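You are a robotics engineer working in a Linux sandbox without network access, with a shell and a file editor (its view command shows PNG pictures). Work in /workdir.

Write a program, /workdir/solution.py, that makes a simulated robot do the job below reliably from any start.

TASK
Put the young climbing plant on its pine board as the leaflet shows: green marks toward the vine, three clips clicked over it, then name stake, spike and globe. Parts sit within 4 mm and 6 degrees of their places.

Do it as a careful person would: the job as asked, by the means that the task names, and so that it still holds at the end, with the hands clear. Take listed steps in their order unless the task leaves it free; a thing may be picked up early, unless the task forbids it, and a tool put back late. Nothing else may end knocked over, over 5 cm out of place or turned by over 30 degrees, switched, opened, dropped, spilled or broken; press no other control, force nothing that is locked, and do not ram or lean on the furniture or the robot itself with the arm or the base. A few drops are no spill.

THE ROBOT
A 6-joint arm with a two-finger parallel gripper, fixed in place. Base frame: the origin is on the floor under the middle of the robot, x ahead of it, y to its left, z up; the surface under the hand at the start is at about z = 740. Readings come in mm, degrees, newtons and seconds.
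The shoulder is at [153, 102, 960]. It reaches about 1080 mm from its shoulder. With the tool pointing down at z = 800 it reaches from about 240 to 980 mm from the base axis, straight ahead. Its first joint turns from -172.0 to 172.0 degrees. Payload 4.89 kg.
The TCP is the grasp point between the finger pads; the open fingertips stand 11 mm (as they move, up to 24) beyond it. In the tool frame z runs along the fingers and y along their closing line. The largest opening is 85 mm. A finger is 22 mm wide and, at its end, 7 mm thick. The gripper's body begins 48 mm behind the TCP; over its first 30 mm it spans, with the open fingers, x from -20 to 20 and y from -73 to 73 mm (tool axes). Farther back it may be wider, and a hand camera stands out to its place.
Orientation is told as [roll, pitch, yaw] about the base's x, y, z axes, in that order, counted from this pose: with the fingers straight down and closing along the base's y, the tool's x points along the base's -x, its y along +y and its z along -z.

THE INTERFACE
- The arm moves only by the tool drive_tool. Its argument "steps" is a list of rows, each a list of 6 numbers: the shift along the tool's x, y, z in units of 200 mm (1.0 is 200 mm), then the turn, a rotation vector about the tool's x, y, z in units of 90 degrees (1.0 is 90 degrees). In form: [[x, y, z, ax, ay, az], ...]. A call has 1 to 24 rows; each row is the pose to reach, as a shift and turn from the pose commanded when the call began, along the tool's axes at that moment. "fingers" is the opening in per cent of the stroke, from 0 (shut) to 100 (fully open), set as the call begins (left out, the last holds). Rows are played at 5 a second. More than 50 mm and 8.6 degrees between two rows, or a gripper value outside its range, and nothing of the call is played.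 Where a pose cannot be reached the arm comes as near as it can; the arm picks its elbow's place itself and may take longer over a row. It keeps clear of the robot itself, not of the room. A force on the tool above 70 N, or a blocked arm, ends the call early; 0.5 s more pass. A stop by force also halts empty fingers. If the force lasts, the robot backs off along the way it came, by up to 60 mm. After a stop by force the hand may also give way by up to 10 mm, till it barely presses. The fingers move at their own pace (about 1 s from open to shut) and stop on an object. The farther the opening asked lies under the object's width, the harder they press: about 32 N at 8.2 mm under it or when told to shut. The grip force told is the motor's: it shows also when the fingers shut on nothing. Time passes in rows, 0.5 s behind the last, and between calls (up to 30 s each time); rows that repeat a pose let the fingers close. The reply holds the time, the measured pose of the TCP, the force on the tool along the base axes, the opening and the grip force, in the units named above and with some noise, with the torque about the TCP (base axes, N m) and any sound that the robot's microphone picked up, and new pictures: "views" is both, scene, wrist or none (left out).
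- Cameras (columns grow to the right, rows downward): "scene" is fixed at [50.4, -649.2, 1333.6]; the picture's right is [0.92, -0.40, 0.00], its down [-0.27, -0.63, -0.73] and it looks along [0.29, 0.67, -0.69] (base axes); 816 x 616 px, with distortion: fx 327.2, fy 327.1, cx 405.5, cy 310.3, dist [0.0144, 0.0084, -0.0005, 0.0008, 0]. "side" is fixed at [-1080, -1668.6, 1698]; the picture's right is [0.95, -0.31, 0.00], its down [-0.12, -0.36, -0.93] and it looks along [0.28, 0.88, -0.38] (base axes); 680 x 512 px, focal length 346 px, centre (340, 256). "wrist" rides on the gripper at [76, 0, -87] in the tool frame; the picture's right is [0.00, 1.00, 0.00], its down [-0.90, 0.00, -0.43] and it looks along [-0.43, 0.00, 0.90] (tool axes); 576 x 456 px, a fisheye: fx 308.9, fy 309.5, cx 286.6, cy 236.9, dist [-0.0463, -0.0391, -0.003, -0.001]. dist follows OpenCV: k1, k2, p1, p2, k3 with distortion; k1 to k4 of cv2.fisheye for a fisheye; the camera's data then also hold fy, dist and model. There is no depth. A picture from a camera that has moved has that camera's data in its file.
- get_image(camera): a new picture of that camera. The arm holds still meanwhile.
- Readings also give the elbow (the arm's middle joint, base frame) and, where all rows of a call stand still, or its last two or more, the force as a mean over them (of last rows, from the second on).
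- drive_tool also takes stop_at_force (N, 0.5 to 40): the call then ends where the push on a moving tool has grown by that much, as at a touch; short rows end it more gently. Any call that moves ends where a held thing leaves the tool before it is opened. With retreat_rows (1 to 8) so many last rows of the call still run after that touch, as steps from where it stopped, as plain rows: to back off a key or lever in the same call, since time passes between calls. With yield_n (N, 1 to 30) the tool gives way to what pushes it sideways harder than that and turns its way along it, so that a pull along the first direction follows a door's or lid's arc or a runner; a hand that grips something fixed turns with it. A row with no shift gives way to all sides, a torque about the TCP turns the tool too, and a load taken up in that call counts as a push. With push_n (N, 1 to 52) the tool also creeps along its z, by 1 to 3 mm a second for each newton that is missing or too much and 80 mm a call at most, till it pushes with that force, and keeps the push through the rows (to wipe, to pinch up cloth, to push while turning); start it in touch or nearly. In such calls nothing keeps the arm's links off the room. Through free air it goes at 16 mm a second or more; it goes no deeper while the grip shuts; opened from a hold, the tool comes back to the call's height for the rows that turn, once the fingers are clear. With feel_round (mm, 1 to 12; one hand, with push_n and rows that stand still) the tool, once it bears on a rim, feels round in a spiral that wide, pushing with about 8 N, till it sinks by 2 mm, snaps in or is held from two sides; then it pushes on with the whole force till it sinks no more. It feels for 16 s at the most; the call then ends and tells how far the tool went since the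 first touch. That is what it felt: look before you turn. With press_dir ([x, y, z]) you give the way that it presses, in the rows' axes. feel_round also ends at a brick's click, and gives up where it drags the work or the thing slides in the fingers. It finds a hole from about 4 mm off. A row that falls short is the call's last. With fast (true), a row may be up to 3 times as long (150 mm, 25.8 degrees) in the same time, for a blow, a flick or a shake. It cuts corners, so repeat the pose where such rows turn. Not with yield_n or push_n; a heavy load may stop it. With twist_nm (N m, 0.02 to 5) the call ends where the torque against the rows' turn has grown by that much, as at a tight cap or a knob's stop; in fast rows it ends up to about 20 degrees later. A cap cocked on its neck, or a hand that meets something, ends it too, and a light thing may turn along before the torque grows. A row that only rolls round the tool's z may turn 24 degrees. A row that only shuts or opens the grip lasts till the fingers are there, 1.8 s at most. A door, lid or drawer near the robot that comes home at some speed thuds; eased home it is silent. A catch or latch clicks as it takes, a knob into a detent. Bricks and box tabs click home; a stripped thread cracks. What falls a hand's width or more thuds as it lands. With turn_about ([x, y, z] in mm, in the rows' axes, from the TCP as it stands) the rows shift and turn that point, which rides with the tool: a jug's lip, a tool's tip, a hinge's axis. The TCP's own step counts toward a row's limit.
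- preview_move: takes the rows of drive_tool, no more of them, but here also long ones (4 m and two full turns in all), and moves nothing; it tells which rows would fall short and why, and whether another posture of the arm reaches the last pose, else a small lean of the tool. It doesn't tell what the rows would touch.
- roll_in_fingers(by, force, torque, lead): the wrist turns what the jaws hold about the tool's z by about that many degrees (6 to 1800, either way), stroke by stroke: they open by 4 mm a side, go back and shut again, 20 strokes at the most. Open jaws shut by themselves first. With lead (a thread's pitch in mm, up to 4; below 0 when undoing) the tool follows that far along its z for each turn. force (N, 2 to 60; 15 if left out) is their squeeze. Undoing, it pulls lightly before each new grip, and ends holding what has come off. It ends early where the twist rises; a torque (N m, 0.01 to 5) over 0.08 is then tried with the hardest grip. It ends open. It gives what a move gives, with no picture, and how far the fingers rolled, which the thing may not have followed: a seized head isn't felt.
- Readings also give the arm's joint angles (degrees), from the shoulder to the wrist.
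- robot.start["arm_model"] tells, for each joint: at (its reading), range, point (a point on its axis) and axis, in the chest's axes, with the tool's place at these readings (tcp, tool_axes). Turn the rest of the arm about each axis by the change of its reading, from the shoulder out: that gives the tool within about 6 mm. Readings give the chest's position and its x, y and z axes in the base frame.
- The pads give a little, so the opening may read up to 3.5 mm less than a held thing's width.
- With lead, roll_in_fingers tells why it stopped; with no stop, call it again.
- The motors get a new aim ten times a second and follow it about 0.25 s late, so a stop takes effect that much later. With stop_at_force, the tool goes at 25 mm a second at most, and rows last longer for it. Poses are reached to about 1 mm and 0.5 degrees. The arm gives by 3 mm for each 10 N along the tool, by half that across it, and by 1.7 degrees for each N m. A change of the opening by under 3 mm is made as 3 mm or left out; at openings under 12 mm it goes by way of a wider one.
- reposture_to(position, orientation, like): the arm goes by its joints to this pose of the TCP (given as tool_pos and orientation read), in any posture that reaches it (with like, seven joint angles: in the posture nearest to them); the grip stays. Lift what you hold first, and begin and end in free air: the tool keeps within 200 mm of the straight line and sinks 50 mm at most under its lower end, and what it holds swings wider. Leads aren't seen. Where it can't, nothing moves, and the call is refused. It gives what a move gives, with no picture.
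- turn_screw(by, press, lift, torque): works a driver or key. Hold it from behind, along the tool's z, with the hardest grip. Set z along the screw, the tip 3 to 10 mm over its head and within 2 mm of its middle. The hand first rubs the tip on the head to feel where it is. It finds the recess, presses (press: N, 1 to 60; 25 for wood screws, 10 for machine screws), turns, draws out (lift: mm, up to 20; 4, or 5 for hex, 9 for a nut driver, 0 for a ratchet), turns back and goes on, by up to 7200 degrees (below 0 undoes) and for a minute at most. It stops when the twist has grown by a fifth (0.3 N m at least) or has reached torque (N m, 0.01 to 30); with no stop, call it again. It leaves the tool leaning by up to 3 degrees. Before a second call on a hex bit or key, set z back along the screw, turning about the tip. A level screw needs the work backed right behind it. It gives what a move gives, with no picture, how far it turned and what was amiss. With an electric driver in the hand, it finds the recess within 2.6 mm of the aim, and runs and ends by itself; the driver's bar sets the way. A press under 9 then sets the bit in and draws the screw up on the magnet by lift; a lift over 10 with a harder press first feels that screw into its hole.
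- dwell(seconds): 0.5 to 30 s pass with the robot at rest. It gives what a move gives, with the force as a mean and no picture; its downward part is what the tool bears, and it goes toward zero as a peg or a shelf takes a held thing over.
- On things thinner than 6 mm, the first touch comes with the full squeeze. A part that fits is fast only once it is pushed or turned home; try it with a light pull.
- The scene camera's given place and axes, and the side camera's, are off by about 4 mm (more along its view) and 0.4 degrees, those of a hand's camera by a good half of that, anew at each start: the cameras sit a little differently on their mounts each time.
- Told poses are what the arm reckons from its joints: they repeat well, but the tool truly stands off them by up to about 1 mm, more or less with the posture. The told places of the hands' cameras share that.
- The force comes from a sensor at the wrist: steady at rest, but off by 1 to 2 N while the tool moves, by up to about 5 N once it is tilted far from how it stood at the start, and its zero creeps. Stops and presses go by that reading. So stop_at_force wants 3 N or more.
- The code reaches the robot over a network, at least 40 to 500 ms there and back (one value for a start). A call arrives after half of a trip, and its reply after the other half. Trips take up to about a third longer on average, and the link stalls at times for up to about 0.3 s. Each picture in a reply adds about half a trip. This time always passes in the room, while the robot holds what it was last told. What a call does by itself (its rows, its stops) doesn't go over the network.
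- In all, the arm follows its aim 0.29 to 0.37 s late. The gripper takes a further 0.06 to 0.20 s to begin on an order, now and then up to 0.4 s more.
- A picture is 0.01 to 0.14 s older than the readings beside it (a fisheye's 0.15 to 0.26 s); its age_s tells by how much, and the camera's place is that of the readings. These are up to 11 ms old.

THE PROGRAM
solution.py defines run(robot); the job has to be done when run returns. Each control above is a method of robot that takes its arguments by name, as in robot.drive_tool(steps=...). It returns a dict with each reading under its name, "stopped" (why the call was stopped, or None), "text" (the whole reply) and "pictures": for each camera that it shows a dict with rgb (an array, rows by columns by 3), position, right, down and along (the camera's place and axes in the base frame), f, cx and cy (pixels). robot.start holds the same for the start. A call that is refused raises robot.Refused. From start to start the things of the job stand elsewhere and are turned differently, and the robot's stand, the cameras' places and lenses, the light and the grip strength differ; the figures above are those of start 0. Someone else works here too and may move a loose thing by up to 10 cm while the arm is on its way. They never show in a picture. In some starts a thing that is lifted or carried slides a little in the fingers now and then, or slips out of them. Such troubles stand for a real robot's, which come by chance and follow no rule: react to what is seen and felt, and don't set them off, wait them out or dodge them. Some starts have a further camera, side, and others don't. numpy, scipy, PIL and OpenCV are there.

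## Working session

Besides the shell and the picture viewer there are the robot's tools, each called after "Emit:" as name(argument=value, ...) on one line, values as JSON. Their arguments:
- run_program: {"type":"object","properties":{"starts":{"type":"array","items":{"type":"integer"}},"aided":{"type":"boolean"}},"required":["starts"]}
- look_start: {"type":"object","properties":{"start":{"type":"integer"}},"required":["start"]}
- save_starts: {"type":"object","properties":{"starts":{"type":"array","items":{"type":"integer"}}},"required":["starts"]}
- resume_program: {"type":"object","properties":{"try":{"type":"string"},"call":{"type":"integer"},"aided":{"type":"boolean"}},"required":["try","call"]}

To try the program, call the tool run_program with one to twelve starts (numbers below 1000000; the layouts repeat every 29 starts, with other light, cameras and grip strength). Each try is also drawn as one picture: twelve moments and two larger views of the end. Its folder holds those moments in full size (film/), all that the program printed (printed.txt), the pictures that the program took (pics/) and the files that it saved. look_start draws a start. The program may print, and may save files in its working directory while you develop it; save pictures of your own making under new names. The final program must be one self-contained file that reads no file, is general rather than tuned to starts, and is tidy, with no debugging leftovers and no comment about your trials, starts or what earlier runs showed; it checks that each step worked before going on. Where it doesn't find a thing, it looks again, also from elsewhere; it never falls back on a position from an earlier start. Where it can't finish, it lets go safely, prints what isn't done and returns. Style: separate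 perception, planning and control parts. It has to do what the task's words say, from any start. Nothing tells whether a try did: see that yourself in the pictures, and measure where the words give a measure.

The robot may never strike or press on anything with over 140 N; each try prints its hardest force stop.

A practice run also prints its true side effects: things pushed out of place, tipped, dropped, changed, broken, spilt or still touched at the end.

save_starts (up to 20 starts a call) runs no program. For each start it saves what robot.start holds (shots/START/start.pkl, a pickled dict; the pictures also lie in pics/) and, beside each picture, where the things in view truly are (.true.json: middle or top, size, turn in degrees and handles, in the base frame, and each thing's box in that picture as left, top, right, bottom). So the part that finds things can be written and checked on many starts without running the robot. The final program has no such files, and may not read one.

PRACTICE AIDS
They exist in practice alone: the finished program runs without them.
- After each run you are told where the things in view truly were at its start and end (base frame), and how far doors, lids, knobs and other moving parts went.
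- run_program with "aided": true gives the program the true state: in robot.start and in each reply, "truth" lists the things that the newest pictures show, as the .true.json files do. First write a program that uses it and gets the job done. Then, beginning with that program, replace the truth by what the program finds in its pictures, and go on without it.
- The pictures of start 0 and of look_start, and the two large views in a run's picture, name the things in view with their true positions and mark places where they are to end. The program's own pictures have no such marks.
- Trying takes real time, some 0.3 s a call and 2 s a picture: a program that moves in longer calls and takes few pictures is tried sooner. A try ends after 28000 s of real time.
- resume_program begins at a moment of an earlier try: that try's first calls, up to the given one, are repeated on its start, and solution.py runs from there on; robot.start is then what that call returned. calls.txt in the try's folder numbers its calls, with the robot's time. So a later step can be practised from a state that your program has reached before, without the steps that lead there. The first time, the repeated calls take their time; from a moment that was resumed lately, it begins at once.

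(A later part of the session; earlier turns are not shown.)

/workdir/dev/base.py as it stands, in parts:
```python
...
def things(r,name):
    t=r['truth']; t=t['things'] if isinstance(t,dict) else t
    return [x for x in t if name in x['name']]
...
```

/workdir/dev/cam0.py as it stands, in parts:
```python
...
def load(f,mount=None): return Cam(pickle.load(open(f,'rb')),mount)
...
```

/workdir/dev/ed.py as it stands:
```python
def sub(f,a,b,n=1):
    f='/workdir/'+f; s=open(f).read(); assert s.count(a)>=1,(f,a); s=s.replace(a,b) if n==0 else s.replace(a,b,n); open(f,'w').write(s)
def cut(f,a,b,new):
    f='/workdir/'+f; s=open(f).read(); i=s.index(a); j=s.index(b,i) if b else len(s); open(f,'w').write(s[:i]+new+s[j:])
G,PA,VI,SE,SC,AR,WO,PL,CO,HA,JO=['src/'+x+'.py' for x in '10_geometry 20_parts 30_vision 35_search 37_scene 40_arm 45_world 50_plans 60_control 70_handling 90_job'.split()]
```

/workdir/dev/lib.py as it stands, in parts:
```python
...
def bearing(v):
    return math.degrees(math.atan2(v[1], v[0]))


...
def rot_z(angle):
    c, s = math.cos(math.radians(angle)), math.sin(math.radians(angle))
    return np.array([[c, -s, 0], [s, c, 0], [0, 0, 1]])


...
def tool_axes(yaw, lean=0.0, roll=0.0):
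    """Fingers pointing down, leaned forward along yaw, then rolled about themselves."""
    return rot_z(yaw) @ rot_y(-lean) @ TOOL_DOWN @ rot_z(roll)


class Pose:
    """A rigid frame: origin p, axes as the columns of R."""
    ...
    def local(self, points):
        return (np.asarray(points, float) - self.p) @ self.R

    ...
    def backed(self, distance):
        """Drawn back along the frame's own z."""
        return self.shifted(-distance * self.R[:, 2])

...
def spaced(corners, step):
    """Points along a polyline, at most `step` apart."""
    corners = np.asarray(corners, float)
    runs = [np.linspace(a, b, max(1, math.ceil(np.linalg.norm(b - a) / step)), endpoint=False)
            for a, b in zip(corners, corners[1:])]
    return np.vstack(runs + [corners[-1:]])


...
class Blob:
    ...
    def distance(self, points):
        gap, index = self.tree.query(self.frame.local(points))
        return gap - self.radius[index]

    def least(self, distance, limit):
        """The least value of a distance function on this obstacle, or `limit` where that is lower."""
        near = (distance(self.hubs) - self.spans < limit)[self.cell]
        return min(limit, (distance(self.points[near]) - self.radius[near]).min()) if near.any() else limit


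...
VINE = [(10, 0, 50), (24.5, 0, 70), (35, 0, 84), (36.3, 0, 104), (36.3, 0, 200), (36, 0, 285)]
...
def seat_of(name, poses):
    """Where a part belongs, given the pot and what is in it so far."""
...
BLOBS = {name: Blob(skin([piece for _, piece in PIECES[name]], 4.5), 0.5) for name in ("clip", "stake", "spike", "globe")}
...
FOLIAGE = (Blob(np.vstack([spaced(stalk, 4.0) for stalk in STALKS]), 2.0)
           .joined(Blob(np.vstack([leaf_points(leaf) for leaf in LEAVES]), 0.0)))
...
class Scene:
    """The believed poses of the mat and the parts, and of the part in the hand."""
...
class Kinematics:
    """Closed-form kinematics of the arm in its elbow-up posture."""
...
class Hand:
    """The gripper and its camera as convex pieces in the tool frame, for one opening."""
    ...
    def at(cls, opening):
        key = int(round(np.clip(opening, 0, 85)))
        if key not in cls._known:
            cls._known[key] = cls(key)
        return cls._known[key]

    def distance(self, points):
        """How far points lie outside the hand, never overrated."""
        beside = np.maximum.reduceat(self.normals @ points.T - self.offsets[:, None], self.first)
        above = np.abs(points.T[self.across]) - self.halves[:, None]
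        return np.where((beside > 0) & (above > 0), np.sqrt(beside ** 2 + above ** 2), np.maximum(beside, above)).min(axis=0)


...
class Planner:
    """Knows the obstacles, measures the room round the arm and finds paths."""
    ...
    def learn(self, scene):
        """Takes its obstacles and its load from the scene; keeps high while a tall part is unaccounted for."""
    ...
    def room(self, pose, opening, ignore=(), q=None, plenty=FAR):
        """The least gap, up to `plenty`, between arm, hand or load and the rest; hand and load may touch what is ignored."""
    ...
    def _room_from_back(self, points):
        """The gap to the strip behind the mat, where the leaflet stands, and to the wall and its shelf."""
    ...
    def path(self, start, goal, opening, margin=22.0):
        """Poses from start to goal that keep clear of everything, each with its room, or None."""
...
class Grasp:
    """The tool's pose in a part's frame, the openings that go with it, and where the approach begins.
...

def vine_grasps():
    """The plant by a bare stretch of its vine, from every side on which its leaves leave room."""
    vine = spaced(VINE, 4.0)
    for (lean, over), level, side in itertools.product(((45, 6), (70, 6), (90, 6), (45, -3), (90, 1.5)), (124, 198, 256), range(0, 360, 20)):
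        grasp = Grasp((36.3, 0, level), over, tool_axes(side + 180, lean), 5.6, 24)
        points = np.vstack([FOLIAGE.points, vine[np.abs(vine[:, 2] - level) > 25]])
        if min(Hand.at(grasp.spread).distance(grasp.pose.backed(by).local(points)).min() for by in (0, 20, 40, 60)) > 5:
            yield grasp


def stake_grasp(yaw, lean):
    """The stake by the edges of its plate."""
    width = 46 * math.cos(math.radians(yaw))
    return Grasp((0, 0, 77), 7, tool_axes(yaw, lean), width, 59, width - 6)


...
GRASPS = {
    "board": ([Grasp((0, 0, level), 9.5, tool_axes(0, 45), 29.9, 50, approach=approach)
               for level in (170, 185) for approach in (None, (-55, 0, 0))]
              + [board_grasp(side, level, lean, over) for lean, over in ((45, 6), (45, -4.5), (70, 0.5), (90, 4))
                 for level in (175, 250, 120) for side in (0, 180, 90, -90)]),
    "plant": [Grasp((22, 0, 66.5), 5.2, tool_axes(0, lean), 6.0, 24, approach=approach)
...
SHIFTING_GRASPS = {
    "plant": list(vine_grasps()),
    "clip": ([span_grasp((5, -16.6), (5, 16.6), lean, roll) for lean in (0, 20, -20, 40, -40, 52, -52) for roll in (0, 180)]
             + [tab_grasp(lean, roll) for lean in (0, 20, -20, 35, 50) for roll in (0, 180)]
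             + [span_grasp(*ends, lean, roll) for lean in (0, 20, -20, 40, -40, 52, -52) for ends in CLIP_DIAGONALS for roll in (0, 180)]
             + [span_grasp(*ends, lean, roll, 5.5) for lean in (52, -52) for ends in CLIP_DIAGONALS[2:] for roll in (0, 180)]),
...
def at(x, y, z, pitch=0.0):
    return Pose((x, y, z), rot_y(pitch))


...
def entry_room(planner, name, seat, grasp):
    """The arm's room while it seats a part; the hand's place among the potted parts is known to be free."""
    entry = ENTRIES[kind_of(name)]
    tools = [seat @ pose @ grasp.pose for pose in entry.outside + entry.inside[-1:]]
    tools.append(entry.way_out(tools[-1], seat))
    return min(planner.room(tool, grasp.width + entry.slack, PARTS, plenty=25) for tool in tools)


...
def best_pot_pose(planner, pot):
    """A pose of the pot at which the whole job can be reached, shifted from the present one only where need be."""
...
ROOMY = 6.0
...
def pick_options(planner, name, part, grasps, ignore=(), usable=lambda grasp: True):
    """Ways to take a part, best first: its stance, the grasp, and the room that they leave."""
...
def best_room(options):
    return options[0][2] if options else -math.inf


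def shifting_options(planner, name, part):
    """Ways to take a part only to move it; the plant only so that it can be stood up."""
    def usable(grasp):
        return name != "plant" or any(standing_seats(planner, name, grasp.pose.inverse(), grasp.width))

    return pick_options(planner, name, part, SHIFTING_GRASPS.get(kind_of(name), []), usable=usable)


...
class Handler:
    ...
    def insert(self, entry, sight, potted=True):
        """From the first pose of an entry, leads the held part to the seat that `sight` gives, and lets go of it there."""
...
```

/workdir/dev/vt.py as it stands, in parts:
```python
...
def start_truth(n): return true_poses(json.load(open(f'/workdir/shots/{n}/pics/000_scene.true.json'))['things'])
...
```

```bash
cd /workdir; cat dev/log.py; cat dev/slip.py dev/none.py; cat dev/lg.sh; cat dev/ed.py
```

```text
# ---------------------------------------------------------------- development logging
import pickle, sys, time, base64, traceback
np.set_printoptions(precision=1, suppress=True, linewidth=200)
class D: calls=0; truth=None; meta={}; job=None; t=0; fmax=0
KEY={'pot':('nursery',(0,0,62.5)),'board':('pine',(0,0,200)),'plant':('climbing',(8,0,169)),'stake':('name',(0,0,44)),'spike':('spike',(0,0,39)),'globe':('globe',(0,0,48)),'clip':('clip',(0,0,0))}
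def err(name,pose):
    k,c=KEY[kind_of(name)]; c=pose(c); T=[t for t in D.truth or [] if k in t['name']]
    if not T: return f'at{c.round(0)}'
    t=min(T,key=lambda t:np.linalg.norm(c-t['centre'])); e=c-t['centre']; kind=kind_of(name)
    yaw=wrap(pose.yaw-90-t['yaw']); tl=pose.tilt
    if kind=='board' and pose.tilt>45: yaw=wrap(bearing(pose.R[:,2])-90-t['yaw'])
    if kind in('board','clip'): tl=90-tl
    return f'e{e} y{(yaw+90)%180-90 if kind not in ROUND else 0:.1f} t{tl:.0f}/{t["tilt"]}'
def where(n=4,skip=2):
    f=sys._getframe(skip); out=[]
    while f:
        if f.f_code.co_name not in('w','<genexpr>','attempt','work','run','_run','play','picture','look','<module>') and 'solution' in f.f_code.co_filename: out.append(f.f_code.co_name)
        f=f.f_back
    return '<'.join(out[:n])
def L(*a): print(f'[{D.calls} {D.t:.0f}s]',*a,flush=True)
class Spy:
    def __init__(s,r): s.r=r; s.start=r.start; s.Refused=r.Refused
    def __getattr__(s,name):
        def w(**k):
            r=getattr(s.r,name)(**k); D.calls+=1; D.t=r.get('time_s',D.t)
            if name=='get_image' and k['camera']=='scene': L('SCENE',[(t['centre'],t['tilt']) for t in r.get('truth') or [] if 'climb' in t['name']])
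            elif name=='get_image':
                D.truth=r.get('truth'); j=D.job; rep={**j.arm.reply,**r}
                D.meta[D.calls]=dict(tool_pos=rep['tool_pos'],orientation=rep['orientation'],grip=rep['grip_width'],truth=D.truth,where=where(),state=state(j))
                pickle.dump(D.meta,open('meta.pkl','wb'))
            else:
                heard=[l for l in r['text'].splitlines() if l.startswith('heard')]; F=np.array(r['force'])
                if r['stopped'] or heard or 'stop_at_force' in k or ('fingers' in k and len(k.get('steps',()))==4) or np.linalg.norm(F-D.f0)>3.5:
                    L(' move',where(3),'F',F,'w',r['grip_width'],'g',r['grasp_force'],'p',r['tool_pos'],(r['stopped'] or '')[:70 if 'as much as' in (r['stopped'] or '') else 400],*heard)
                D.f0=F
            return r
        return w
D.f0=np.zeros(3)
def pk(P): return None if P is None else (P.p,P.R)
def up(x): return None if x is None else Pose(*x)
def state(j):
    s=j.scene; return dict(mat=pk(s.mat),poses={k:pk(v) for k,v in s.poses.items()},potted=list(s.potted),held=s.held,hold=pk(s.hold),mount=pk(j.lens.mount),cast=j.lens.cast,done=list(j.done),hub=j.planner.kin.hub,aim=pk(j.arm.aim),hw=j.arm.empty_under,calls=D.calls)
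def spy(cls,name,report):
    old=getattr(cls,name)
    def w(s,*a,**k):
        r=old(s,*a,**k); report(s,r,*a,**k); return r
    setattr(cls,name,w)
_fit=fit_shape
def fit_shape(*a,**k):
    r=_fit(*a,**k); D.best=max(getattr(D,'best',(0,0)),(round(r.shares[-1],2),int(r.counts[-1]))); return r
def last():
    b=getattr(D,'best',0); D.best=(0,0); return f'{b[0]}/{b[1]}' if b else ''
spy(Scene,'track',lambda s,r,name,*a,**k:L('track',name,'ok' if r else 'NO',last(),err(name,s.poses[name]),where(2,3)))
spy(Scene,'find',lambda s,r,name,*a,**k:L('find',name,'ok' if r else 'NO',last(),err(name,s.poses[name]) if r else '',where(2,3)))
spy(Scene,'find_fallen',lambda s,r,name,*a,**k:L('FALLEN',name,'ok' if r else 'NO',last(),f'{s.shares[name]:.2f} '+err(name,s.poses[name])+f' up{s.poses[name].R[2].round(2).tolist()}' if r else '',where(2,3)))
def _weighed(s,r,v):
    d=D.hold.inverse()@s.hold; L('weigh',s.held,'ok' if r else 'NO',last(),err(s.held,v.tool@s.hold),'d',np.r_[d.p,vec_of(d.R)],where(2,3))
spy(Scene,'weigh',_weighed)
spy(Scene,'lifted',lambda s,r,n,h:setattr(D,'hold',h))
spy(Job,'sits',lambda s,r,name,*a:L('SITS',name,r,np.array(misfit(name,s.scene.poses)) if name in s.scene.poses else ''))
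spy(Job,'find_bench',lambda s,r:L('mount',s.lens.mount.p,vec_of(s.lens.mount.R).round(2).tolist(),'mat',s.scene.mat.p,round(s.scene.mat.yaw,1)))
_pick=Handler.pick
def pick(s,name,views,options):
    st,g,r=options[0]; G=GRASPS[kind_of(name)]; L('PICK',name,G.index(g) if g in G else f's{SHIFTING_GRASPS[kind_of(name)].index(g)}',f'tilt {st.tilt:.0f} room {r:.0f}'); r=_pick(s,name,views,options); r or L('PICK FAILED'); return r
Handler.pick=pick
_attempt=Job.attempt
def attempt(s,label,*a):
    if label in s.done or ORDER and label not in ['look','pot']+ORDER: return
    D.meta['step '+label]=state(s); L('=====',label,f'cpu {time.process_time():.0f}')
    try: _attempt(s,label,*a)
    except Trouble:
        if not GOON or label in ('look','pot','board'): raise
        L('STEP FAILED',label); s.stand_clear()
Job.attempt=attempt
_init=Job.__init__
def init(s,robot):
    st=STATE and pickle.loads(base64.b64decode(STATE))
    if st: robot.start={**robot.start,'chest position':st['hub'],'arm_model':{'point':[np.zeros(3)]},'pictures':{'wrist':dict(position=Z,right=X,down=Y,along=Z)}}
    _init(s,robot); D.job=s
    if st:
        c=s.scene; c.mat=up(st['mat']); c.poses={k:up(v) for k,v in st['poses'].items()}; c.potted=st['potted']; c.shares={k:1.0 for k in PARTS}; c.held=st['held']; c.hold=D.hold=up(st['hold'])
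        s.lens.mount=up(st['mount']); s.lens.cast=st['cast']; s.done=st['done']; s.arm.aim=up(st['aim']); s.arm.empty_under=st['hw']; D.calls=st['calls']
Job.__init__=init
_run=run
def run(robot):
    try: _run(Spy(robot))
    except Exception: traceback.print_exc(file=sys.stdout)
    pickle.dump(D.meta,open('meta.pkl','wb')); L('END',f'cpu {time.process_time():.0f}'); print(' '*1900)
STATE=None; GOON=False; ORDER=None; DROPS={}
_play=Arm.play
_lma=leaves_move_along
def leaves_move_along(*a):
    r=_lma(*a); L('HANGS',r); return r
def play(s,poses,step=49.0,**k):
    k['step']=step
    j=D.job; name=j.scene.held; caller=sys._getframe(1).f_code.co_name; above=sys._getframe(2).f_code.co_name
    spec=DROPS.get(name) and DROPS[name][0]
    if spec is not None and spec!=[] and s.empty_under is not None and (spec==0 and (caller,above)==('line','pick') or spec>0 and (caller,above)==('travel','seat')):
        DROPS[name].pop(0); n=len(poses) if spec==0 else max(1,round(spec*len(poses))); _play(s,poses[:n],**k); L('FORCED DROP',name,s.aim.p)
        e,s.empty_under=s.empty_under,None; _play(s,[s.aim]*3,fingers=min(100,(s.opening+16)/.85)); s.empty_under=None; raise Dropped('forced')
    return _play(s,poses,**k)
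Arm.play=play

_seat=Job.seat
def seat(s,name):
    if not getattr(D,'slipped',0):
        D.slipped=1; s.scene.poses.setdefault(name,Pose()); s.scene.lifted(name,GRASPS[kind_of(name)][0].pose.inverse()); s.arm.aim=s.arm.pose; raise Dropped('replayed')
    _seat(s,name)
Job.seat=seat

#!/bin/bash
# lg.sh RUN [from to]: the log without the routine lines
python3 - "$@" <<'P'
import sys,glob,re
for d in sorted(glob.glob(f'/workdir/runs/{sys.argv[1]}*')):
    print('##',d.split('/')[-1]); lo,hi=(int(sys.argv[2]),int(sys.argv[3])) if len(sys.argv)>3 else (None,None)
    for l in open(d+'/printed.txt'):
        l=l.rstrip(); m=re.match(r'\[(\d+) ',l)
        if lo is not None:
            if m: k=int(m.group(1))
            if lo<=k<=hi: print(l[:150])
            continue
        e=re.search(r'e\[([^\]]*)\] y(-?[\d.]+)',l); big=e and (max(abs(float(x)) for x in e.group(1).split())>(3.2 if 'plant' not in l else 5) or abs(float(e.group(2)))>3)
        odd=' move ' in l and (('heard' in l and 'snap' not in l) or ('stopped' in l and 'insert' not in l))
        if not m or big or odd or re.search(r' NO |FAILED|SITS.*False|END|PICK .* s\d',l): print(l[:150])
P
def sub(f,a,b,n=1):
    f='/workdir/'+f; s=open(f).read(); assert s.count(a)>=1,(f,a); s=s.replace(a,b) if n==0 else s.replace(a,b,n); open(f,'w').write(s)
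def cut(f,a,b,new):
    f='/workdir/'+f; s=open(f).read(); i=s.index(a); j=s.index(b,i) if b else len(s); open(f,'w').write(s[:i]+new+s[j:])
G,PA,VI,SE,SC,AR,WO,PL,CO,HA,JO=['src/'+x+'.py' for x in '10_geometry 20_parts 30_vision 35_search 37_scene 40_arm 45_world 50_plans 60_control 70_handling 90_job'.split()]
```

```bash
cd /workdir && for r in 035 036 037 043 044 046; do echo "== $r"; cut -c1-200 runs/${r}_*/printed.txt | grep -v "^ *track\|^ *weigh" | tail -25; done
```

```text
== 035
Traceback (most recent call last):
  File "solution.py", line 2059, in run
    r=robot.get_image(camera='scene'); print(r['time_s'],[(t['name'],t['centre'],t['yaw'],t['tilt']) for t in r['truth'] if 'climb' in t['name']])
                                             ~^^^^^^^^^^
KeyError: 'time_s'
== 036
orientation: [0.3, -45.1, 43.4]
force: [-0.2, -1.5, -0.6]
mean force: [-0.33, -1.19, -0.41]
moment: [0.25, -0.1, 0.06]
grip_width: 19.9
grasp_force: 0.1
joint angles: [0.4, 18.8, 0.0, 137.4, 192.3, 60.8, -33.5]
elbow: [196.9, 8.3, 1362.1]
joints allow a turn about the tool's z of: [200.0, -140.0]
chest position: [0.0, -0.0, 959.9]
chest axes: [[1.0, 0.0, 0.0], [0.0, 1.0, 0.0], [0.0, 0.0, 1.0]]
[('young climbing plant', [567.0, 182.0, 885.0], -94.0, 44)]
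time_s: 199.2
tool_pos: [522.2, 221.2, 940.9]
orientation: [0.4, -45.2, 43.4]
force: [-0.8, -0.6, -0.9]
moment: [0.19, -0.13, -0.04]
grip_width: 19.9
grasp_force: 0.1
joint angles: [-5.5, 3.8, 0.0, 142.9, 179.9, 57.4, -39.1]
elbow: [89.0, 4.0, 1384.0]
joints allow a turn about the tool's z of: [210.0, -130.0]
chest position: [0.0, -0.0, 959.9]
chest axes: [[1.0, 0.0, 0.0], [0.0, 1.0, 0.0], [0.0, 0.0, 1.0]]
[('young climbing plant', [512.0, 168.0, 915.0], -138.0, 36)]
== 037
[109 261s]  move travel<set_aside<make_room F [ 0.9  0.3 -1. ] w 5.9 g 39.0 p [626.1, 266.6, 968.8] 
[111 264s] weigh plant ok 0.76/118 e[-0.9 -2.   0.3] y0.4 t0/1 d [ 0.4 -2.  -1.2 -1.1 -0.1 -0.1] insert<set_aside
[115 268s] weigh plant ok 0.8/121 e[-1.4 -2.7  0.9] y0.4 t0/1 d [ 0.4 -2.  -1.2 -1.1 -0.1 -0.1] insert<set_aside
[119 275s]  move line<insert<set_aside F [ 1.3 -0.6 -1. ] w 5.9 g 38.2 p [590.9, 281.3, 908.7] 
[120 277s]  move line<insert<set_aside F [ 0.9 -0.5  1.2] w 5.9 g 38.2 p [590.6, 280.5, 887.7] stopped in row 8: the force on the tool changed by as much as was aske
[121 279s]  move grip<release<insert F [ 0.8 -0.7  0.1] w 17.9 g 0.1 p [590.6, 280.5, 887.7] 
[125 292s] track plant ok 0.86/127 e[-0.1 -0.1  0. ] y0.8 t0/0 look_closely<locate
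[125 292s] PICK plant 0 tilt 0 room 34
[126 294s]  move grip<travel<pick F [-0.1 -0.6  0.9] w 23.8 g 0.1 p [540.2, 176.2, 932.2] 
[128 297s] track plant ok 0.82/103 e[-0.5 -1.1  0.2] y0.2 t0/0 pick<pick
[132 304s]  move line<pick<pick F [-0.5 -0.7  0. ] w 23.8 g 0.0 p [559.5, 255.1, 829.3] 
[133 306s]  move grip<pick<pick F [-0.6 -0.8  0.1] w 5.9 g 38.3 p [559.5, 255.1, 829.3] 
[135 308s] weigh plant ok 0.78/88 e[-2.  -1.5  0.6] y0.0 t1/0 d [ 1.3 -0.2 -0.1 -0.1 -1.   0.1] pick<pick
[138 318s] weigh plant ok 0.8/88 e[-0.2 -2.6  1.3] y-0.5 t0/2 d [ 1.3 -0.2 -0.1 -0.1 -1.   0.1] insert<seat
[138 318s] track pot ok 0.94/118 e[0.2 0.7 0.8] y0.6 t0/0 sight_seat<insert
[142 322s] weigh plant ok 0.69/87 e[ 0.1 -2.6  1.2] y0.4 t0/1 d [ 1.3 -0.2 -0.1 -0.1 -1.   0.1] insert<seat
[142 322s] track pot ok 0.96/194 e[-0.1  0.6  1. ] y0.7 t0/0 sight_seat<insert
[146 330s]  move line<insert<seat F [-2.1  0.  -1.1] w 5.9 g 38.6 p [786.3, 28.7, 905.9] 
[147 332s]  move line<insert<seat F [-1.3 -0.4  0.4] w 5.9 g 38.4 p [786.3, 29.6, 891.8] stopped in row 6: the force on the tool changed by as much as was aske
[148 334s]  move grip<release<insert F [-1.2 -0.2  0. ] w 19.9 g 0.0 p [786.3, 29.6, 891.8] 
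[150 336s] track pot ok 0.89/199 e[-0.1  0.9  0.7] y0.8 t0/0 sits<seat
[150 336s] track plant ok 0.66/92 e[3.5 0.9 0.4] y2.5 t2/0 sits<seat
[150 336s] SITS plant True [1.6 3.2]
[151 341s]  move rise<stand_clear F [ 1.4 -0.7 -0.4] w 19.9 g 0.0 p [620.7, -9.9, 1260.8] 
[151 341s] END cpu 27
== 043
0 [558.9 255.5 892. ] [-0.5, -1.4, -0.1] [(array([ 19., 235., 158.]), 30, -99.0)]
[76 194s]  move line<go<up_only F [-0.7 -1.4 -1.7] w 0.0 g 32.2 p [558.5, 256.0, 932.1] 
1 [558.5 256.  932.1] [-0.7, -1.4, -1.7] [(array([-25., 203., 170.]), 35, -139.0)]
[77 197s]  move line<go<up_only F [-1.1 -1.8 -1.5] w 0.0 g 31.9 p [558.7, 255.9, 971.6] 
2 [558.7 255.9 971.6] [-1.1, -1.8, -1.5] [(array([-24., 204., 209.]), 35, -140.0)]
[78 200s]  move line<go<up_only F [-0.8 -1.9 -1.4] w 0.0 g 32.7 p [558.4, 255.6, 1011.9] 
3 [ 558.4  255.6 1011.9] [-0.8, -1.9, -1.4] [(array([-24., 202., 249.]), 36, -139.0)]
[79 203s]  move line<go<up_only F [-1.1 -0.7 -1.3] w 0.0 g 32.3 p [558.5, 255.3, 1052.1] 
4 [ 558.5  255.3 1052.1] [-1.1, -0.7, -1.3] [(array([-26., 204., 290.]), 35, -140.0)]
[80 206s]  move line<go<up_only F [-0.7 -1.1 -0.9] w 0.0 g 32.6 p [558.8, 255.8, 1091.7] 
5 [ 558.8  255.8 1091.7] [-0.7, -1.1, -0.9] [(array([-25., 203., 329.]), 35, -139.0)]
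[81 208s]  move line<go<up_only F [-0.7 -1.6 -0.9] w 0.0 g 32.5 p [558.8, 255.6, 1131.9] 
6 [ 558.8  255.6 1131.9] [-0.7, -1.6, -0.9] [(array([-25., 203., 369.]), 35, -140.0)]
[82 211s]  move line<go<up_only F [-0.3 -1.1 -0.7] w 0.0 g 32.0 p [559.1, 255.9, 1172.1] 
7 [ 559.1  255.9 1172.1] [-0.3, -1.1, -0.7] [(array([-25., 203., 410.]), 35, -139.0)]
[83 214s]  move line<go<up_only F [-1.4 -0.9 -1.7] w 0.0 g 32.5 p [558.9, 255.8, 1212.1] 
8 [ 558.9  255.8 1212.1] [-1.4, -0.9, -1.7] [(array([-25., 203., 450.]), 35, -139.0)]
                                                                                                                                                                                                        
== 044
0 [558.9 255.5 892. ] [-0.5, -1.4, -0.1] [(array([ 19., 235., 158.]), 30, -99.0)]
room 59.914876404047014
[76 194s]  move line<go<swing F [-0.4 -0.6  0. ] w 0.0 g 32.2 p [525.7, 223.8, 877.7] 
1 [525.7 223.8 877.7] [-0.4, -0.6, 0.0] [(array([-21., 202., 132.]), 46, -96.0)]
[77 198s]  move line<go<swing F [-0.2 -0.7  0.1] w 0.0 g 32.0 p [493.3, 192.6, 862.8] 
2 [493.3 192.6 862.8] [-0.2, -0.7, 0.1] [(array([-26., 208., 128.]), 49, -93.0)]
[78 201s]  move line<go<swing F [ 0.2 -0.9  0.2] w 0.0 g 32.5 p [460.2, 160.9, 847.9] 
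3 [460.2 160.9 847.9] [0.2, -0.9, 0.2] [(array([-34., 205., 112.]), 57, -75.0)]
[79 204s]  move line<go<swing F [ 1.1 -1.5  0.3] w 0.0 g 32.6 p [427.7, 129.8, 833.4] 
4 [427.7 129.8 833.4] [1.1, -1.5, 0.3] [(array([-28., 202.,  86.]), 69, -58.0)]
[80 207s]  move line<go<swing F [ 0.5 -0.1  0.2] w 0.0 g 32.6 p [402.4, 105.5, 832.8] 
5 [402.4 105.5 832.8] [0.5, -0.1, 0.2] [(array([-61., 193.,  81.]), 70, -59.0)]
[81 209s]  move line<go<swing F [ 1.8 -0.1 -0.9] w 0.0 g 32.1 p [376.9, 81.0, 832.8] 
6 [376.9  81.  832.8] [1.8, -0.1, -0.9] [(array([-97., 188.,  82.]), 70, -58.0)]
[82 213s]  move line<go<swing F [ 1.8 -0.3 -0.8] w 0.0 g 32.2 p [376.6, 80.7, 882.7] 
7 [376.6  80.7 882.7] [1.8, -0.3, -0.8] [(array([-102.,  187.,  126.]), 68, -60.0)]
[83 216s]  move line<go<swing F [ 0.9 -0.2 -1.5] w 0.0 g 32.3 p [377.2, 81.0, 932.9] 
8 [377.2  81.  932.9] [0.9, -0.2, -1.5] [(array([-101.,  188.,  176.]), 68, -60.0)]
[84 219s]  move line<go<swing F [ 0.9  0.1 -2. ] w 0.0 g 31.8 p [376.8, 81.4, 982.6] 
9 [376.8  81.4 982.6] [0.9, 0.1, -2.0] [(array([-101.,  188.,  226.]), 68, -60.0)]
[85 222s]  move line<go<swing F [ 1.2 -0.9 -0.8] w 0.0 g 31.9 p [376.7, 81.3, 1032.8] 
10 [ 376.7   81.3 1032.8] [1.2, -0.9, -0.8] [(array([-101.,  188.,  276.]), 68, -60.0)]
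[86 226s]  move line<go<swing F [ 0.6 -0.4 -1.2] w 0.0 g 32.4 p [376.9, 81.2, 1082.7] 
11 [ 376.9   81.2 1082.7] [0.6, -0.4, -1.2] [(array([-101.,  188.,  325.]), 67, -60.0)]
                                                                                                                                                                                                        
== 046
```

```bash
cd /workdir && cat dev/fake.py; cat dev/mk.sh; sed -n 1,40p dev/lib.py | head -5; tail -50 dev/lib.py; cat dev/ws.py
```

```text
# dry run with true poses instead of pictures: python3 dev/fake.py START...
import sys,pickle,os,json,time; sys.path[:0]=['/workdir','/workdir/dev']
import numpy as np, solution as S, lib
from scipy.spatial.transform import Rotation
V='-v' in sys.argv
class Fake:
    class Refused(Exception): pass
    def __init__(s,n):
        s.start=pickle.load(open(f'/workdir/shots/{n}/start.pkl','rb')); s.r=dict(s.start,stopped=None); s.r['pictures']=s.start['pictures']
        W=lib.true_poses(json.load(open(f'/workdir/shots/{n}/pics/000_scene.true.json'))['things']); W={k:S.Pose(v.p,v.R) for k,v in W.items()}
        s.mat=W.pop('mat'); s.W={('clip '+str(int(k[4])+1) if k.startswith('clip') else k):v for k,v in W.items()}
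        s.P=S.Pose(s.r['tool_pos'],Rotation.from_euler('xyz',s.r['orientation'],degrees=True).as_matrix()@S.TOOL_DOWN); s.K=S.Kinematics(s.start); s.calls=s.pics=0; s.low=[]
    def drive_tool(s,steps,fingers=None,**k):
        last=s.P; s.calls+=1; f=sys._getframe(2); names=[]
        while f: names.append(f.f_code.co_name); f=f.f_back
        for r in steps:
            P=s.P.nudged(np.array(r)*([200]*3+[90]*3)); g=last.gap_to(P); assert g[0]<=50 and g[1]<=8.6,g; last=P
            if s.K.joints(P) is None: s.low.append('REACH '+'/'.join(names[:3]))
        text=''; sc=s.job.scene
        if 'insert' in names and k.get('stop_at_force') and sc.held not in S.CLIPS:
            fl=sys._getframe(3).f_locals; z=fl['seat'].local((P@sc.hold).p)[2]
            if z<0: P=P.shifted(-z*S.Z)
        s.P=P; s.r=dict(s.r,tool_pos=P.p.round(1).tolist(),orientation=Rotation.from_matrix(P.R@S.TOOL_DOWN).as_euler('xyz',degrees=True).round(1).tolist(),time_s=round(s.r['time_s']+0.2*len(steps)+0.8,1))
        if fingers is not None:
            w=fingers*.85; fl=sys._getframe(3).f_locals
            if names[1]=='pick' and w<fl['grasp'].width: w=fl['grasp'].width
            if names[1]=='turn_pot': w=max(w,4.8)
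            if names[1]=='click' and w<50: text='heard: snap'
            s.r['grip_width']=w
        s.r['text']=text
        return s.r
    def get_image(s,camera): s.pics+=1; return dict(s.r,text='')
class View:
    def __init__(s,pic,lens,tool,opening): s.tool=tool
def dry(n):
    f=Fake(n); S.View=View; S.find_mat=lambda v:(f.mat,1); S.colour_cast=S.Lens.centre_on_pads=lambda *a:0; C=S.Scene
    C.fit_mat=C.follow=C.swap_=lambda *a:None; C.weigh=C.track=C.is_plain=lambda *a:True
    def find(s,name,views,near=None,doubt=0):
        if name in f.W: s.accept(name,S.Sighting(f.W[name],[1],[99]))
        return name in f.W
    C.find=find; C.fit_resting=lambda s,name,v,g,*a,**k:S.Sighting(g,[1],[99])
    ev=[]
    class J(S.Job):
        def travel(s,*a):
            r=super().travel(*a)
            if not r: ev.append('NOWAY '+sys._getframe(1).f_code.co_name); s.noway=a; V and pickle.dump((s.arm.aim,a,s.world,s.arm.opening),open('/workdir/v/noway.pkl','wb'))
            return r
        def pick(s,name,views,options):
            st,g,r=options[0]; G=S.GRASPS[S.kind_of(name)]; ev.append(f'{name[:2]}{name[5:]}:{G.index(g) if g in G else "s%d"%S.SHIFTING_GRASPS[S.kind_of(name)].index(g)}{"b" if st.tilt>1 else ""}/{r:.0f}'); return super().pick(name,views,options)
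        def look_at(s,*a):
            v=super().look_at(*a)
            if v is None: ev.append(f'NOVIEW {a[4:]}')
            return v
    j=f.job=J(f); t=time.process_time()
    try: j.work()
    except S.Trouble as e: print('FAILED',e)
    j.stand_clear()
    print(n,f'{f.calls}c {f.pics}p {f.r["time_s"]:.0f}s cpu {time.process_time()-t:.0f}',' '.join(e for e in ev if not e.startswith('aside cl')),set(f.low) or '',flush=True)
for n in sys.argv[1:]:
    if n!='-v': dry(int(n))
#!/bin/bash
# mk.sh [experiment]: dev/lib.py and solution.py from src/
cd /workdir; cat $(ls src/[0-8]*.py) dev/devlib.py > dev/lib.py
if [ -n "$1" ]; then cat dev/lib.py dev/$1.py > solution.py; else cat src/*.py > solution.py; fi
import copy
import functools
import itertools
import math

    w=a.opening if opening is None else max(opening,a.opening)
    P=pl.path(a.aim,goal,w)
    if P is None: raise Trouble('no path')
    if opening is not None: kw['fingers']=opening/85*100
    ok=a.play(P+[goal],**kw)
    if not ok: show(a,'SHORT')
    return ok
def start0_world(pl):
    pl.floor=749
    T=pl.things
    T['pot']=Blob(boxpts((515,-346,760),(647,-214,865),22),14)
    T['plant']=Blob(boxpts((555,-150,760),(605,90,1078),22),14)
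    T['board']=Blob(boxpts((425,-262,760),(437,130,768),15),12)
    T['stake']=Blob(boxpts((430,-645,760),(440,-610,835),15),14)
    T['globe']=Blob([(529,-553,821),(529,-553,780)],26)
    T['spike']=Blob([(668,-480,815),(668,-480,790),(668,-480,770)],20)
    T['holders']=Blob([(580,-460,768),(580,-540,768)],25)
    ff=heading(-14); ll=heading(76); up=unit(ff*193+Z*265)
    T['leaflet']=Blob([np.array([905.,-414,873])+ll*u+up*v for u in np.linspace(-210,210,15) for v in np.linspace(-165,165,12)],25)
    T['wall']=Blob(boxpts((1050,-1000,760),(1051,500,1800),80),60)
def settle(a,goal,n=2):
    for _ in range(n):
        err=goal.p-a.pose.p; rot=goal.R@a.pose.R.T
        if np.linalg.norm(err)<0.6 and a.pose.gap_to(goal)[1]<0.4: break
        a.line(Pose(a.aim.p+err,rot@a.aim.R),step=5,rest=1)
def truth(a,*names,cam='scene'):
    r=tr(a,*names,cam=cam); return [[t for t in r['truth'] if n in t['name']] for n in names]
def grasp_at(point,depth,yaw,lean,roll=0):
    R=tool_axes(yaw,lean,roll); return Pose(np.array(point,float)-depth*R[:,2],R)
def back(P,d): return P.shifted(-d*P.R[:,2])
def world0(pl):
    start0_world(pl); T=pl.things
    T['pot']=BLOBS['pot'].placed(Pose.upright(581,-280,749)); T['plant']=BLOBS['plant'].placed(Pose.upright(571,-30.4,749,-1))
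def tipgrasp(point,over,w,yaw,lean,roll=0): return grasp_at(point,Hand.tip_at(w)-over,yaw,lean,roll)
def true_poses(things):
    """name -> Pose (clips as clip0..), for things resting in their usual way"""
    out={}; k=0
    for t in things:
        n=t['name']; c=np.array(t['centre'],float); f=t['yaw']+90
        if 'nursery' in n: out['pot']=Pose.upright(c[0],c[1],749,f)
        elif 'pine' in n:
            if c[2]<800: out['board']=Pose(c,np.column_stack([-Z,heading(t['yaw']+180),heading(t['yaw']+90)]))@Pose((0,0,-200))
        elif 'climbing' in n: out['plant']=Pose.upright(*(c-8*heading(f))[:2],c[2]-169,f)
        elif 'name' in n: out['stake']=Pose.upright(c[0],c[1],c[2]-44,f)
        elif 'spike' in n: out['spike']=Pose.upright(c[0],c[1],c[2]-39) if t['tilt']<30 else Pose(c,rot_z(t['yaw']+90)@rot_y(82))@Pose((0,0,-39))
        elif 'globe' in n: out['globe']=Pose.upright(c[0],c[1],c[2]-48)
        elif 'clip' in n: out[f'clip{k}']=Pose(c,rot_z(f)@rot_y(90-t['tilt'])); k+=1
    if 'board' in out:
        b=out['board']; y=bearing(b.R[:,2])-90; out['mat']=Pose.upright(*b((0,0,200))[:2],749,y)@Pose((109,-210,0))
    return out
import cv2,numpy as np,glob,sys
d=glob.glob(f'/workdir/runs/{sys.argv[1]}*')[0]; x,y=int(sys.argv[2]),int(sys.argv[3])
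fs=sorted(glob.glob(d+'/w*.png'),key=lambda f:int(f.split('/w')[-1][:-4]))
ims=[cv2.imread(f)[y:y+300,x:x+330] for f in fs]
while len(ims)%4: ims.append(ims[0]*0)
cv2.imwrite('/workdir/v/a.png',np.vstack([np.hstack(ims[i:i+4]) for i in range(0,len(ims),4)]))
print(''.join(l for l in open(d+'/printed.txt') if l[0].isdigit()))
```

```bash
cd /workdir/dev && python3 - <<'EOF'
from ed import *
cut(PL,'def vine_grasps','def stake_grasp','''def fallen_plant_grasps():
    """The plant by its stem, its plug or a bare stretch of its vine, from every side on which its leaves leave room."""
    steep = [(lean, roll) for lean in (70, 90) for roll in (180, 0)]
    yield from (Grasp((22, 0, 66.5), 5.2, tool_axes(0, lean, roll), 6.0, 24) for lean, roll in steep + [(55, 180), (55, 0)])
    grasps = [Grasp((0, 0, 35), 9, tool_axes(side, lean, roll), 50.0, 66, 44, give=5) for lean, roll in steep for side in range(0, 360, 30)]
    grasps += [Grasp((36.3, 0, level), over, tool_axes(side, lean, roll), 5.6, 24)
               for lean, over, roll in ((45, 6, 0), (70, 6, 0), (70, 6, 180), (90, 6, 180), (90, 6, 0), (45, -3, 0), (90, 1.5, 0))
               for level in (124, 198, 256) for side in range(0, 360, 20)]
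    vine = spaced(VINE, 4.0)
    for grasp in grasps:
        points = np.vstack([FOLIAGE.points, vine[np.linalg.norm(vine - grasp.pose((0, 0, 20)), axis=1) > 25]])
        if min(Hand.at(grasp.spread).distance(grasp.pose.backed(by).local(points)).min() for by in (0, 20, 40, 60)) > 5:
            yield grasp


''')
sub(PL,'list(vine_grasps())','list(fallen_plant_grasps())')
EOF
./mk.sh; cd ..; cat > v/t6.py <<'EOF'
import sys,collections; sys.path.insert(0,'/workdir/dev')
from vt import *
from scipy.spatial import ConvexHull
print(len(SHIFTING_GRASPS['plant']))
P=BLOBS['plant'].points; H=ConvexHull(P)
rests={}
for com in ((5,0,45),(10,0,80),(16,0,110)):
  for eq,s in zip(H.equations,H.simplices):
    n=eq[:3]; q=np.array(com)-(n@com+eq[3])*n
    A=np.vstack([P[s].T,np.ones(3)]); w=np.linalg.lstsq(A,np.r_[q,1],rcond=None)[0]
    if w.min()>-0.02 and n[2]>-0.9: rests[tuple(np.round(n*8))]=eq
for k,eq in rests.items(): print(eq.round(2))
rng=np.random.default_rng(int(sys.argv[1])); c=collections.Counter()
for n in range(int(sys.argv[2]),int(sys.argv[3])):
    st=pickle.load(open(f'/workdir/shots/{n}/start.pkl','rb')); W=start_truth(n); s=Scene(); s.mat=W.pop('mat')
    s.poses={('clip '+str(int(k[4])+1) if k.startswith('clip') else k):v for k,v in W.items()}
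    pl=Planner(Kinematics(st)); pl.learn(s); s.poses['pot']=best_pot_pose(pl,s.poses['pot']); s.poses['board']=seat_of('board',s.poses); p0=s.poses['plant']
    out=[]
    for eq in rests.values():
        for _ in range(50):
            R=Rotation.align_vectors([-Z],[eq[:3]])[0].as_matrix(); R=rot_z(rng.uniform(0,360))@R
            pose=Pose(np.r_[p0.p[:2]+rng.normal(size=2)*55,0],R); pose.p[2]=749-pose(P)[:,2].min()
            s.poses['plant']=pose; pl.learn(s); B=pl.things['plant']
            loc=s.mat.local(B.points)
            if min(B.least(t.distance,10) for k,t in pl.things.items() if k!='plant' and 'clip' not in k)>0 and pl._room_from_back(B.points)>-20 and loc[:,0].min()>-330 and abs(s.mat.local(pose((0,0,40)))[0])<150: break
        else: continue
        t=time.process_time()
        seat=seat_of('plant',s.poses)
        o=pick_options(pl,'plant',pose,[g for g in GRASPS['plant'] if entry_room(pl,'plant',seat,g)>0]); r=best_room(o); tag=f'n{r:.0f}'
        if r<ROOMY:
            o2=shifting_options(pl,'plant',pose)
            if o2: tag=f's{SHIFTING_GRASPS["plant"].index(o2[0][1])}/{o2[0][2]:.0f}'
            elif not o: tag='NONE'+str(s.mat.local(pose.p).round(0))+str(round(bearing(pose.R[:,2])-s.mat.yaw))
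        c[tag[0]]+=1; out.append(f'{tag}({time.process_time()-t:.0f}s)')
    print(n,*out,flush=True)
print(c)
EOF
export OMP_NUM_THREADS=1; (python3 v/t6.py 0 0 12 > v/o1.txt & python3 v/t6.py 1 12 24 > v/o2.txt; wait); cat v/o1.txt v/o2.txt
```

```text
136
[ -0.99   0.06   0.12 -31.92]
[  0.99   0.07  -0.1  -26.22]
[ -0.92   0.38  -0.11 -19.85]
[ -0.99   0.09   0.11 -31.23]
[ -0.05   0.62  -0.78 -11.99]
[ -0.99   0.09  -0.11 -19.8 ]
[ -0.99  -0.09   0.09 -29.97]
[ -0.9   -0.42  -0.11 -19.8 ]
[  0.98   0.03  -0.18 -19.68]
[  0.06  -0.65  -0.76 -12.55]
[ -0.96  -0.26  -0.11 -19.8 ]
[ -0.99   0.    -0.12 -19.56]
[ -0.99  -0.09  -0.11 -19.8 ]
[ -0.96   0.26  -0.11 -19.8 ]
0 s9/21(1s) s7/12(1s) s37/19(1s) s9/60(1s) n30(0s) s37/48(0s) s9/32(1s) s46/53(1s) s7/17(1s) s11/24(1s) s49/54(0s) s39/42(1s) s40/55(0s) s36/46(0s)
1 s38/20(1s) s6/26(0s) s38/60(1s) s9/33(1s) n10(0s) s9/54(1s) s50/41(1s) s10/45(1s) n58(0s) n26(0s) s38/37(1s) s9/18(1s) s10/60(1s) s9/22(1s)
2 s9/16(1s) s7/13(1s) s9/12(1s) s9/60(1s) n12(0s) s36/60(1s) s51/35(1s) s36/29(1s) s2/32(0s) n20(0s) s9/12(1s) s40/27(0s) s39/55(1s) s37/31(1s)
3 s9/26(1s) s2/31(1s) s9/26(1s) s40/18(1s) s8/36(1s) s39/34(1s) s37/51(1s) s10/31(1s) s0/60(0s) n37(0s) s51/40(1s) s36/31(0s) s9/26(1s) s37/60(1s)
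4 s9/37(1s) s0/12(1s) s9/28(1s) s9/12(1s) s8/22(1s) s9/24(1s) s10/28(1s) s10/60(1s) s7/31(1s) n51(0s) s37/33(1s) s9/26(1s) s9/44(1s) s9/14(1s)
5 s38/39(1s) s2/35(1s) s9/60(1s) s9/41(1s) n34(0s) s9/32(1s) s40/60(1s) s10/51(1s) s0/20(0s) n14(0s) s9/12(1s) s9/31(1s) s38/54(1s) s37/48(1s)
6 s51/15(1s) s2/13(1s) s9/21(1s) s9/15(1s) n35(0s) s9/34(1s) s40/60(1s) s36/60(0s) s52/29(1s) n23(0s) s9/13(1s) s37/47(1s) s37/54(0s) s37/51(1s)
7 s36/23(1s) s7/16(1s) s45/12(1s) s9/16(1s) n41(0s) s9/23(1s) s9/33(1s) s10/21(1s) s6/19(1s) n49(0s) s9/46(1s) s9/34(1s) s49/60(1s) s9/16(1s)
8 s9/14(1s) s7/13(1s) s9/12(1s) s9/19(1s) n35(0s) s36/28(1s) s9/32(1s) s10/25(1s) s53/13(1s) n31(0s) s10/40(1s) s9/39(1s) s37/60(1s) s9/19(1s)
9 NONE[-40. 254.  32.]124(16s) s0/45(1s) NONE[ 29. 347.  20.]-173(40s) NONE[ 28. 264.  31.]-99(8s) n24(0s) NONE[ 57. 268.  20.]79(0s) NONE[143. 206.  30.]139(28s) NONE[ 10. 341.  20.]170(48s) NONE[  3. 360.  20.]116(0s) s66/18(0s) NONE[141. 220.  20.]-169(43s) NONE[-31. 247.  20.]110(17s) NONE[ 59. 294.  20.]62(0s) NONE[ 98. 210.  20.]-123(30s)
10 s9/13(1s) s2/16(0s) s49/60(1s) s38/45(1s) n31(0s) s37/34(1s) s37/32(1s) s10/18(1s) s1/26(1s) n19(0s) s10/25(1s) s9/58(1s) s50/22(1s) s9/37(1s)
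11 s54/12(1s) s0/37(1s) s9/46(1s) s9/29(1s) n45(0s) s54/46(0s) s10/13(1s) s10/14(1s) s1/45(0s) n49(0s) s9/56(1s) s9/60(1s) s9/28(1s) s38/21(1s)
Counter({'s': 136, 'n': 21, 'N': 11})
136
[ -0.99   0.06   0.12 -31.92]
[  0.99   0.07  -0.1  -26.22]
[ -0.92   0.38  -0.11 -19.85]
[ -0.99   0.09   0.11 -31.23]
[ -0.05   0.62  -0.78 -11.99]
[ -0.99   0.09  -0.11 -19.8 ]
[ -0.99  -0.09   0.09 -29.97]
[ -0.9   -0.42  -0.11 -19.8 ]
[  0.98   0.03  -0.18 -19.68]
[  0.06  -0.65  -0.76 -12.55]
[ -0.96  -0.26  -0.11 -19.8 ]
[ -0.99   0.    -0.12 -19.56]
[ -0.99  -0.09  -0.11 -19.8 ]
[ -0.96   0.26  -0.11 -19.8 ]
12 s64/31(0s) s2/60(0s) s41/15(1s) s38/16(1s) n41(0s) s9/26(1s) s54/39(1s) s37/22(1s) s7/11(1s) n32(0s) s10/31(1s) s9/19(1s) s9/15(1s) s9/32(1s)
13 s9/52(1s) s2/55(0s) s37/41(1s) s9/30(1s) s36/60(0s) s37/57(1s) s10/22(1s) s10/60(1s) s1/40(2s) s4/48(0s) s10/11(1s) s9/28(1s) s9/19(1s) s9/34(1s)
14 s9/12(1s) s2/21(1s) s9/21(1s) s37/21(1s) s4/41(1s) s58/48(1s) s10/43(1s) s10/36(1s) s52/60(0s) s38/45(1s) s9/47(1s) s9/37(1s) s9/43(1s) s40/46(1s)
15 s37/43(1s) s2/53(0s) s40/60(1s) s40/60(1s) s8/26(1s) s9/23(1s) s10/14(1s) s45/42(1s) s7/16(1s) s39/60(1s) s10/37(1s) s9/28(1s) s9/27(1s) s37/60(1s)
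16 s9/38(1s) s1/19(0s) s9/57(1s) s40/13(0s) s4/18(1s) s50/37(1s) s10/10(1s) s10/44(1s) s1/18(0s) n23(0s) s10/15(1s) s9/15(1s) s38/54(0s) s37/49(0s)
17 s9/23(1s) s1/43(1s) s9/15(1s) s9/42(1s) s7/31(1s) s9/18(1s) s47/13(1s) s10/16(1s) s0/18(1s) n32(0s) s10/16(1s) s36/22(1s) s43/17(0s) s36/44(1s)
18 s37/40(0s) s7/30(1s) s37/42(1s) s37/34(1s) n25(0s) s9/22(1s) s10/29(1s) s47/50(1s) n60(0s) n55(0s) s9/28(1s) s9/17(1s) s36/36(1s) s36/39(1s)
19 s36/60(0s) s2/37(0s) s37/53(0s) s9/29(1s) n30(0s) s9/47(1s) s9/42(1s) s38/60(0s) s1/41(0s) s10/22(1s) s37/14(1s) s38/60(1s) s9/14(1s) s37/35(1s)
20 s49/42(0s) s6/22(1s) s9/13(1s) s9/53(1s) n18(0s) s38/60(0s) s39/29(1s) s10/17(1s) s1/15(1s) n26(0s) s9/13(1s) s9/46(1s) s36/33(1s) s9/14(1s)
21 s9/12(1s) s2/39(1s) s37/43(1s) s9/50(1s) s36/60(1s) s36/60(1s) s9/44(1s) s10/18(1s) s1/41(0s) n37(0s) s36/14(1s) s9/25(1s) s9/24(1s) s9/60(1s)
22 s54/12(1s) s0/24(1s) s36/44(1s) s38/30(1s) s36/50(0s) s9/35(1s) s9/35(1s) s38/33(1s) s6/13(1s) n21(0s) s10/19(1s) s36/39(0s) s9/38(1s) s9/19(1s)
23 s9/16(1s) s1/42(1s) s40/60(1s) s37/45(0s) n31(0s) s9/24(1s) s45/12(1s) s36/38(0s) s0/9(0s) n15(0s) s9/19(1s) s36/39(0s) s50/34(1s) s9/36(1s)
Counter({'s': 154, 'n': 14})
```

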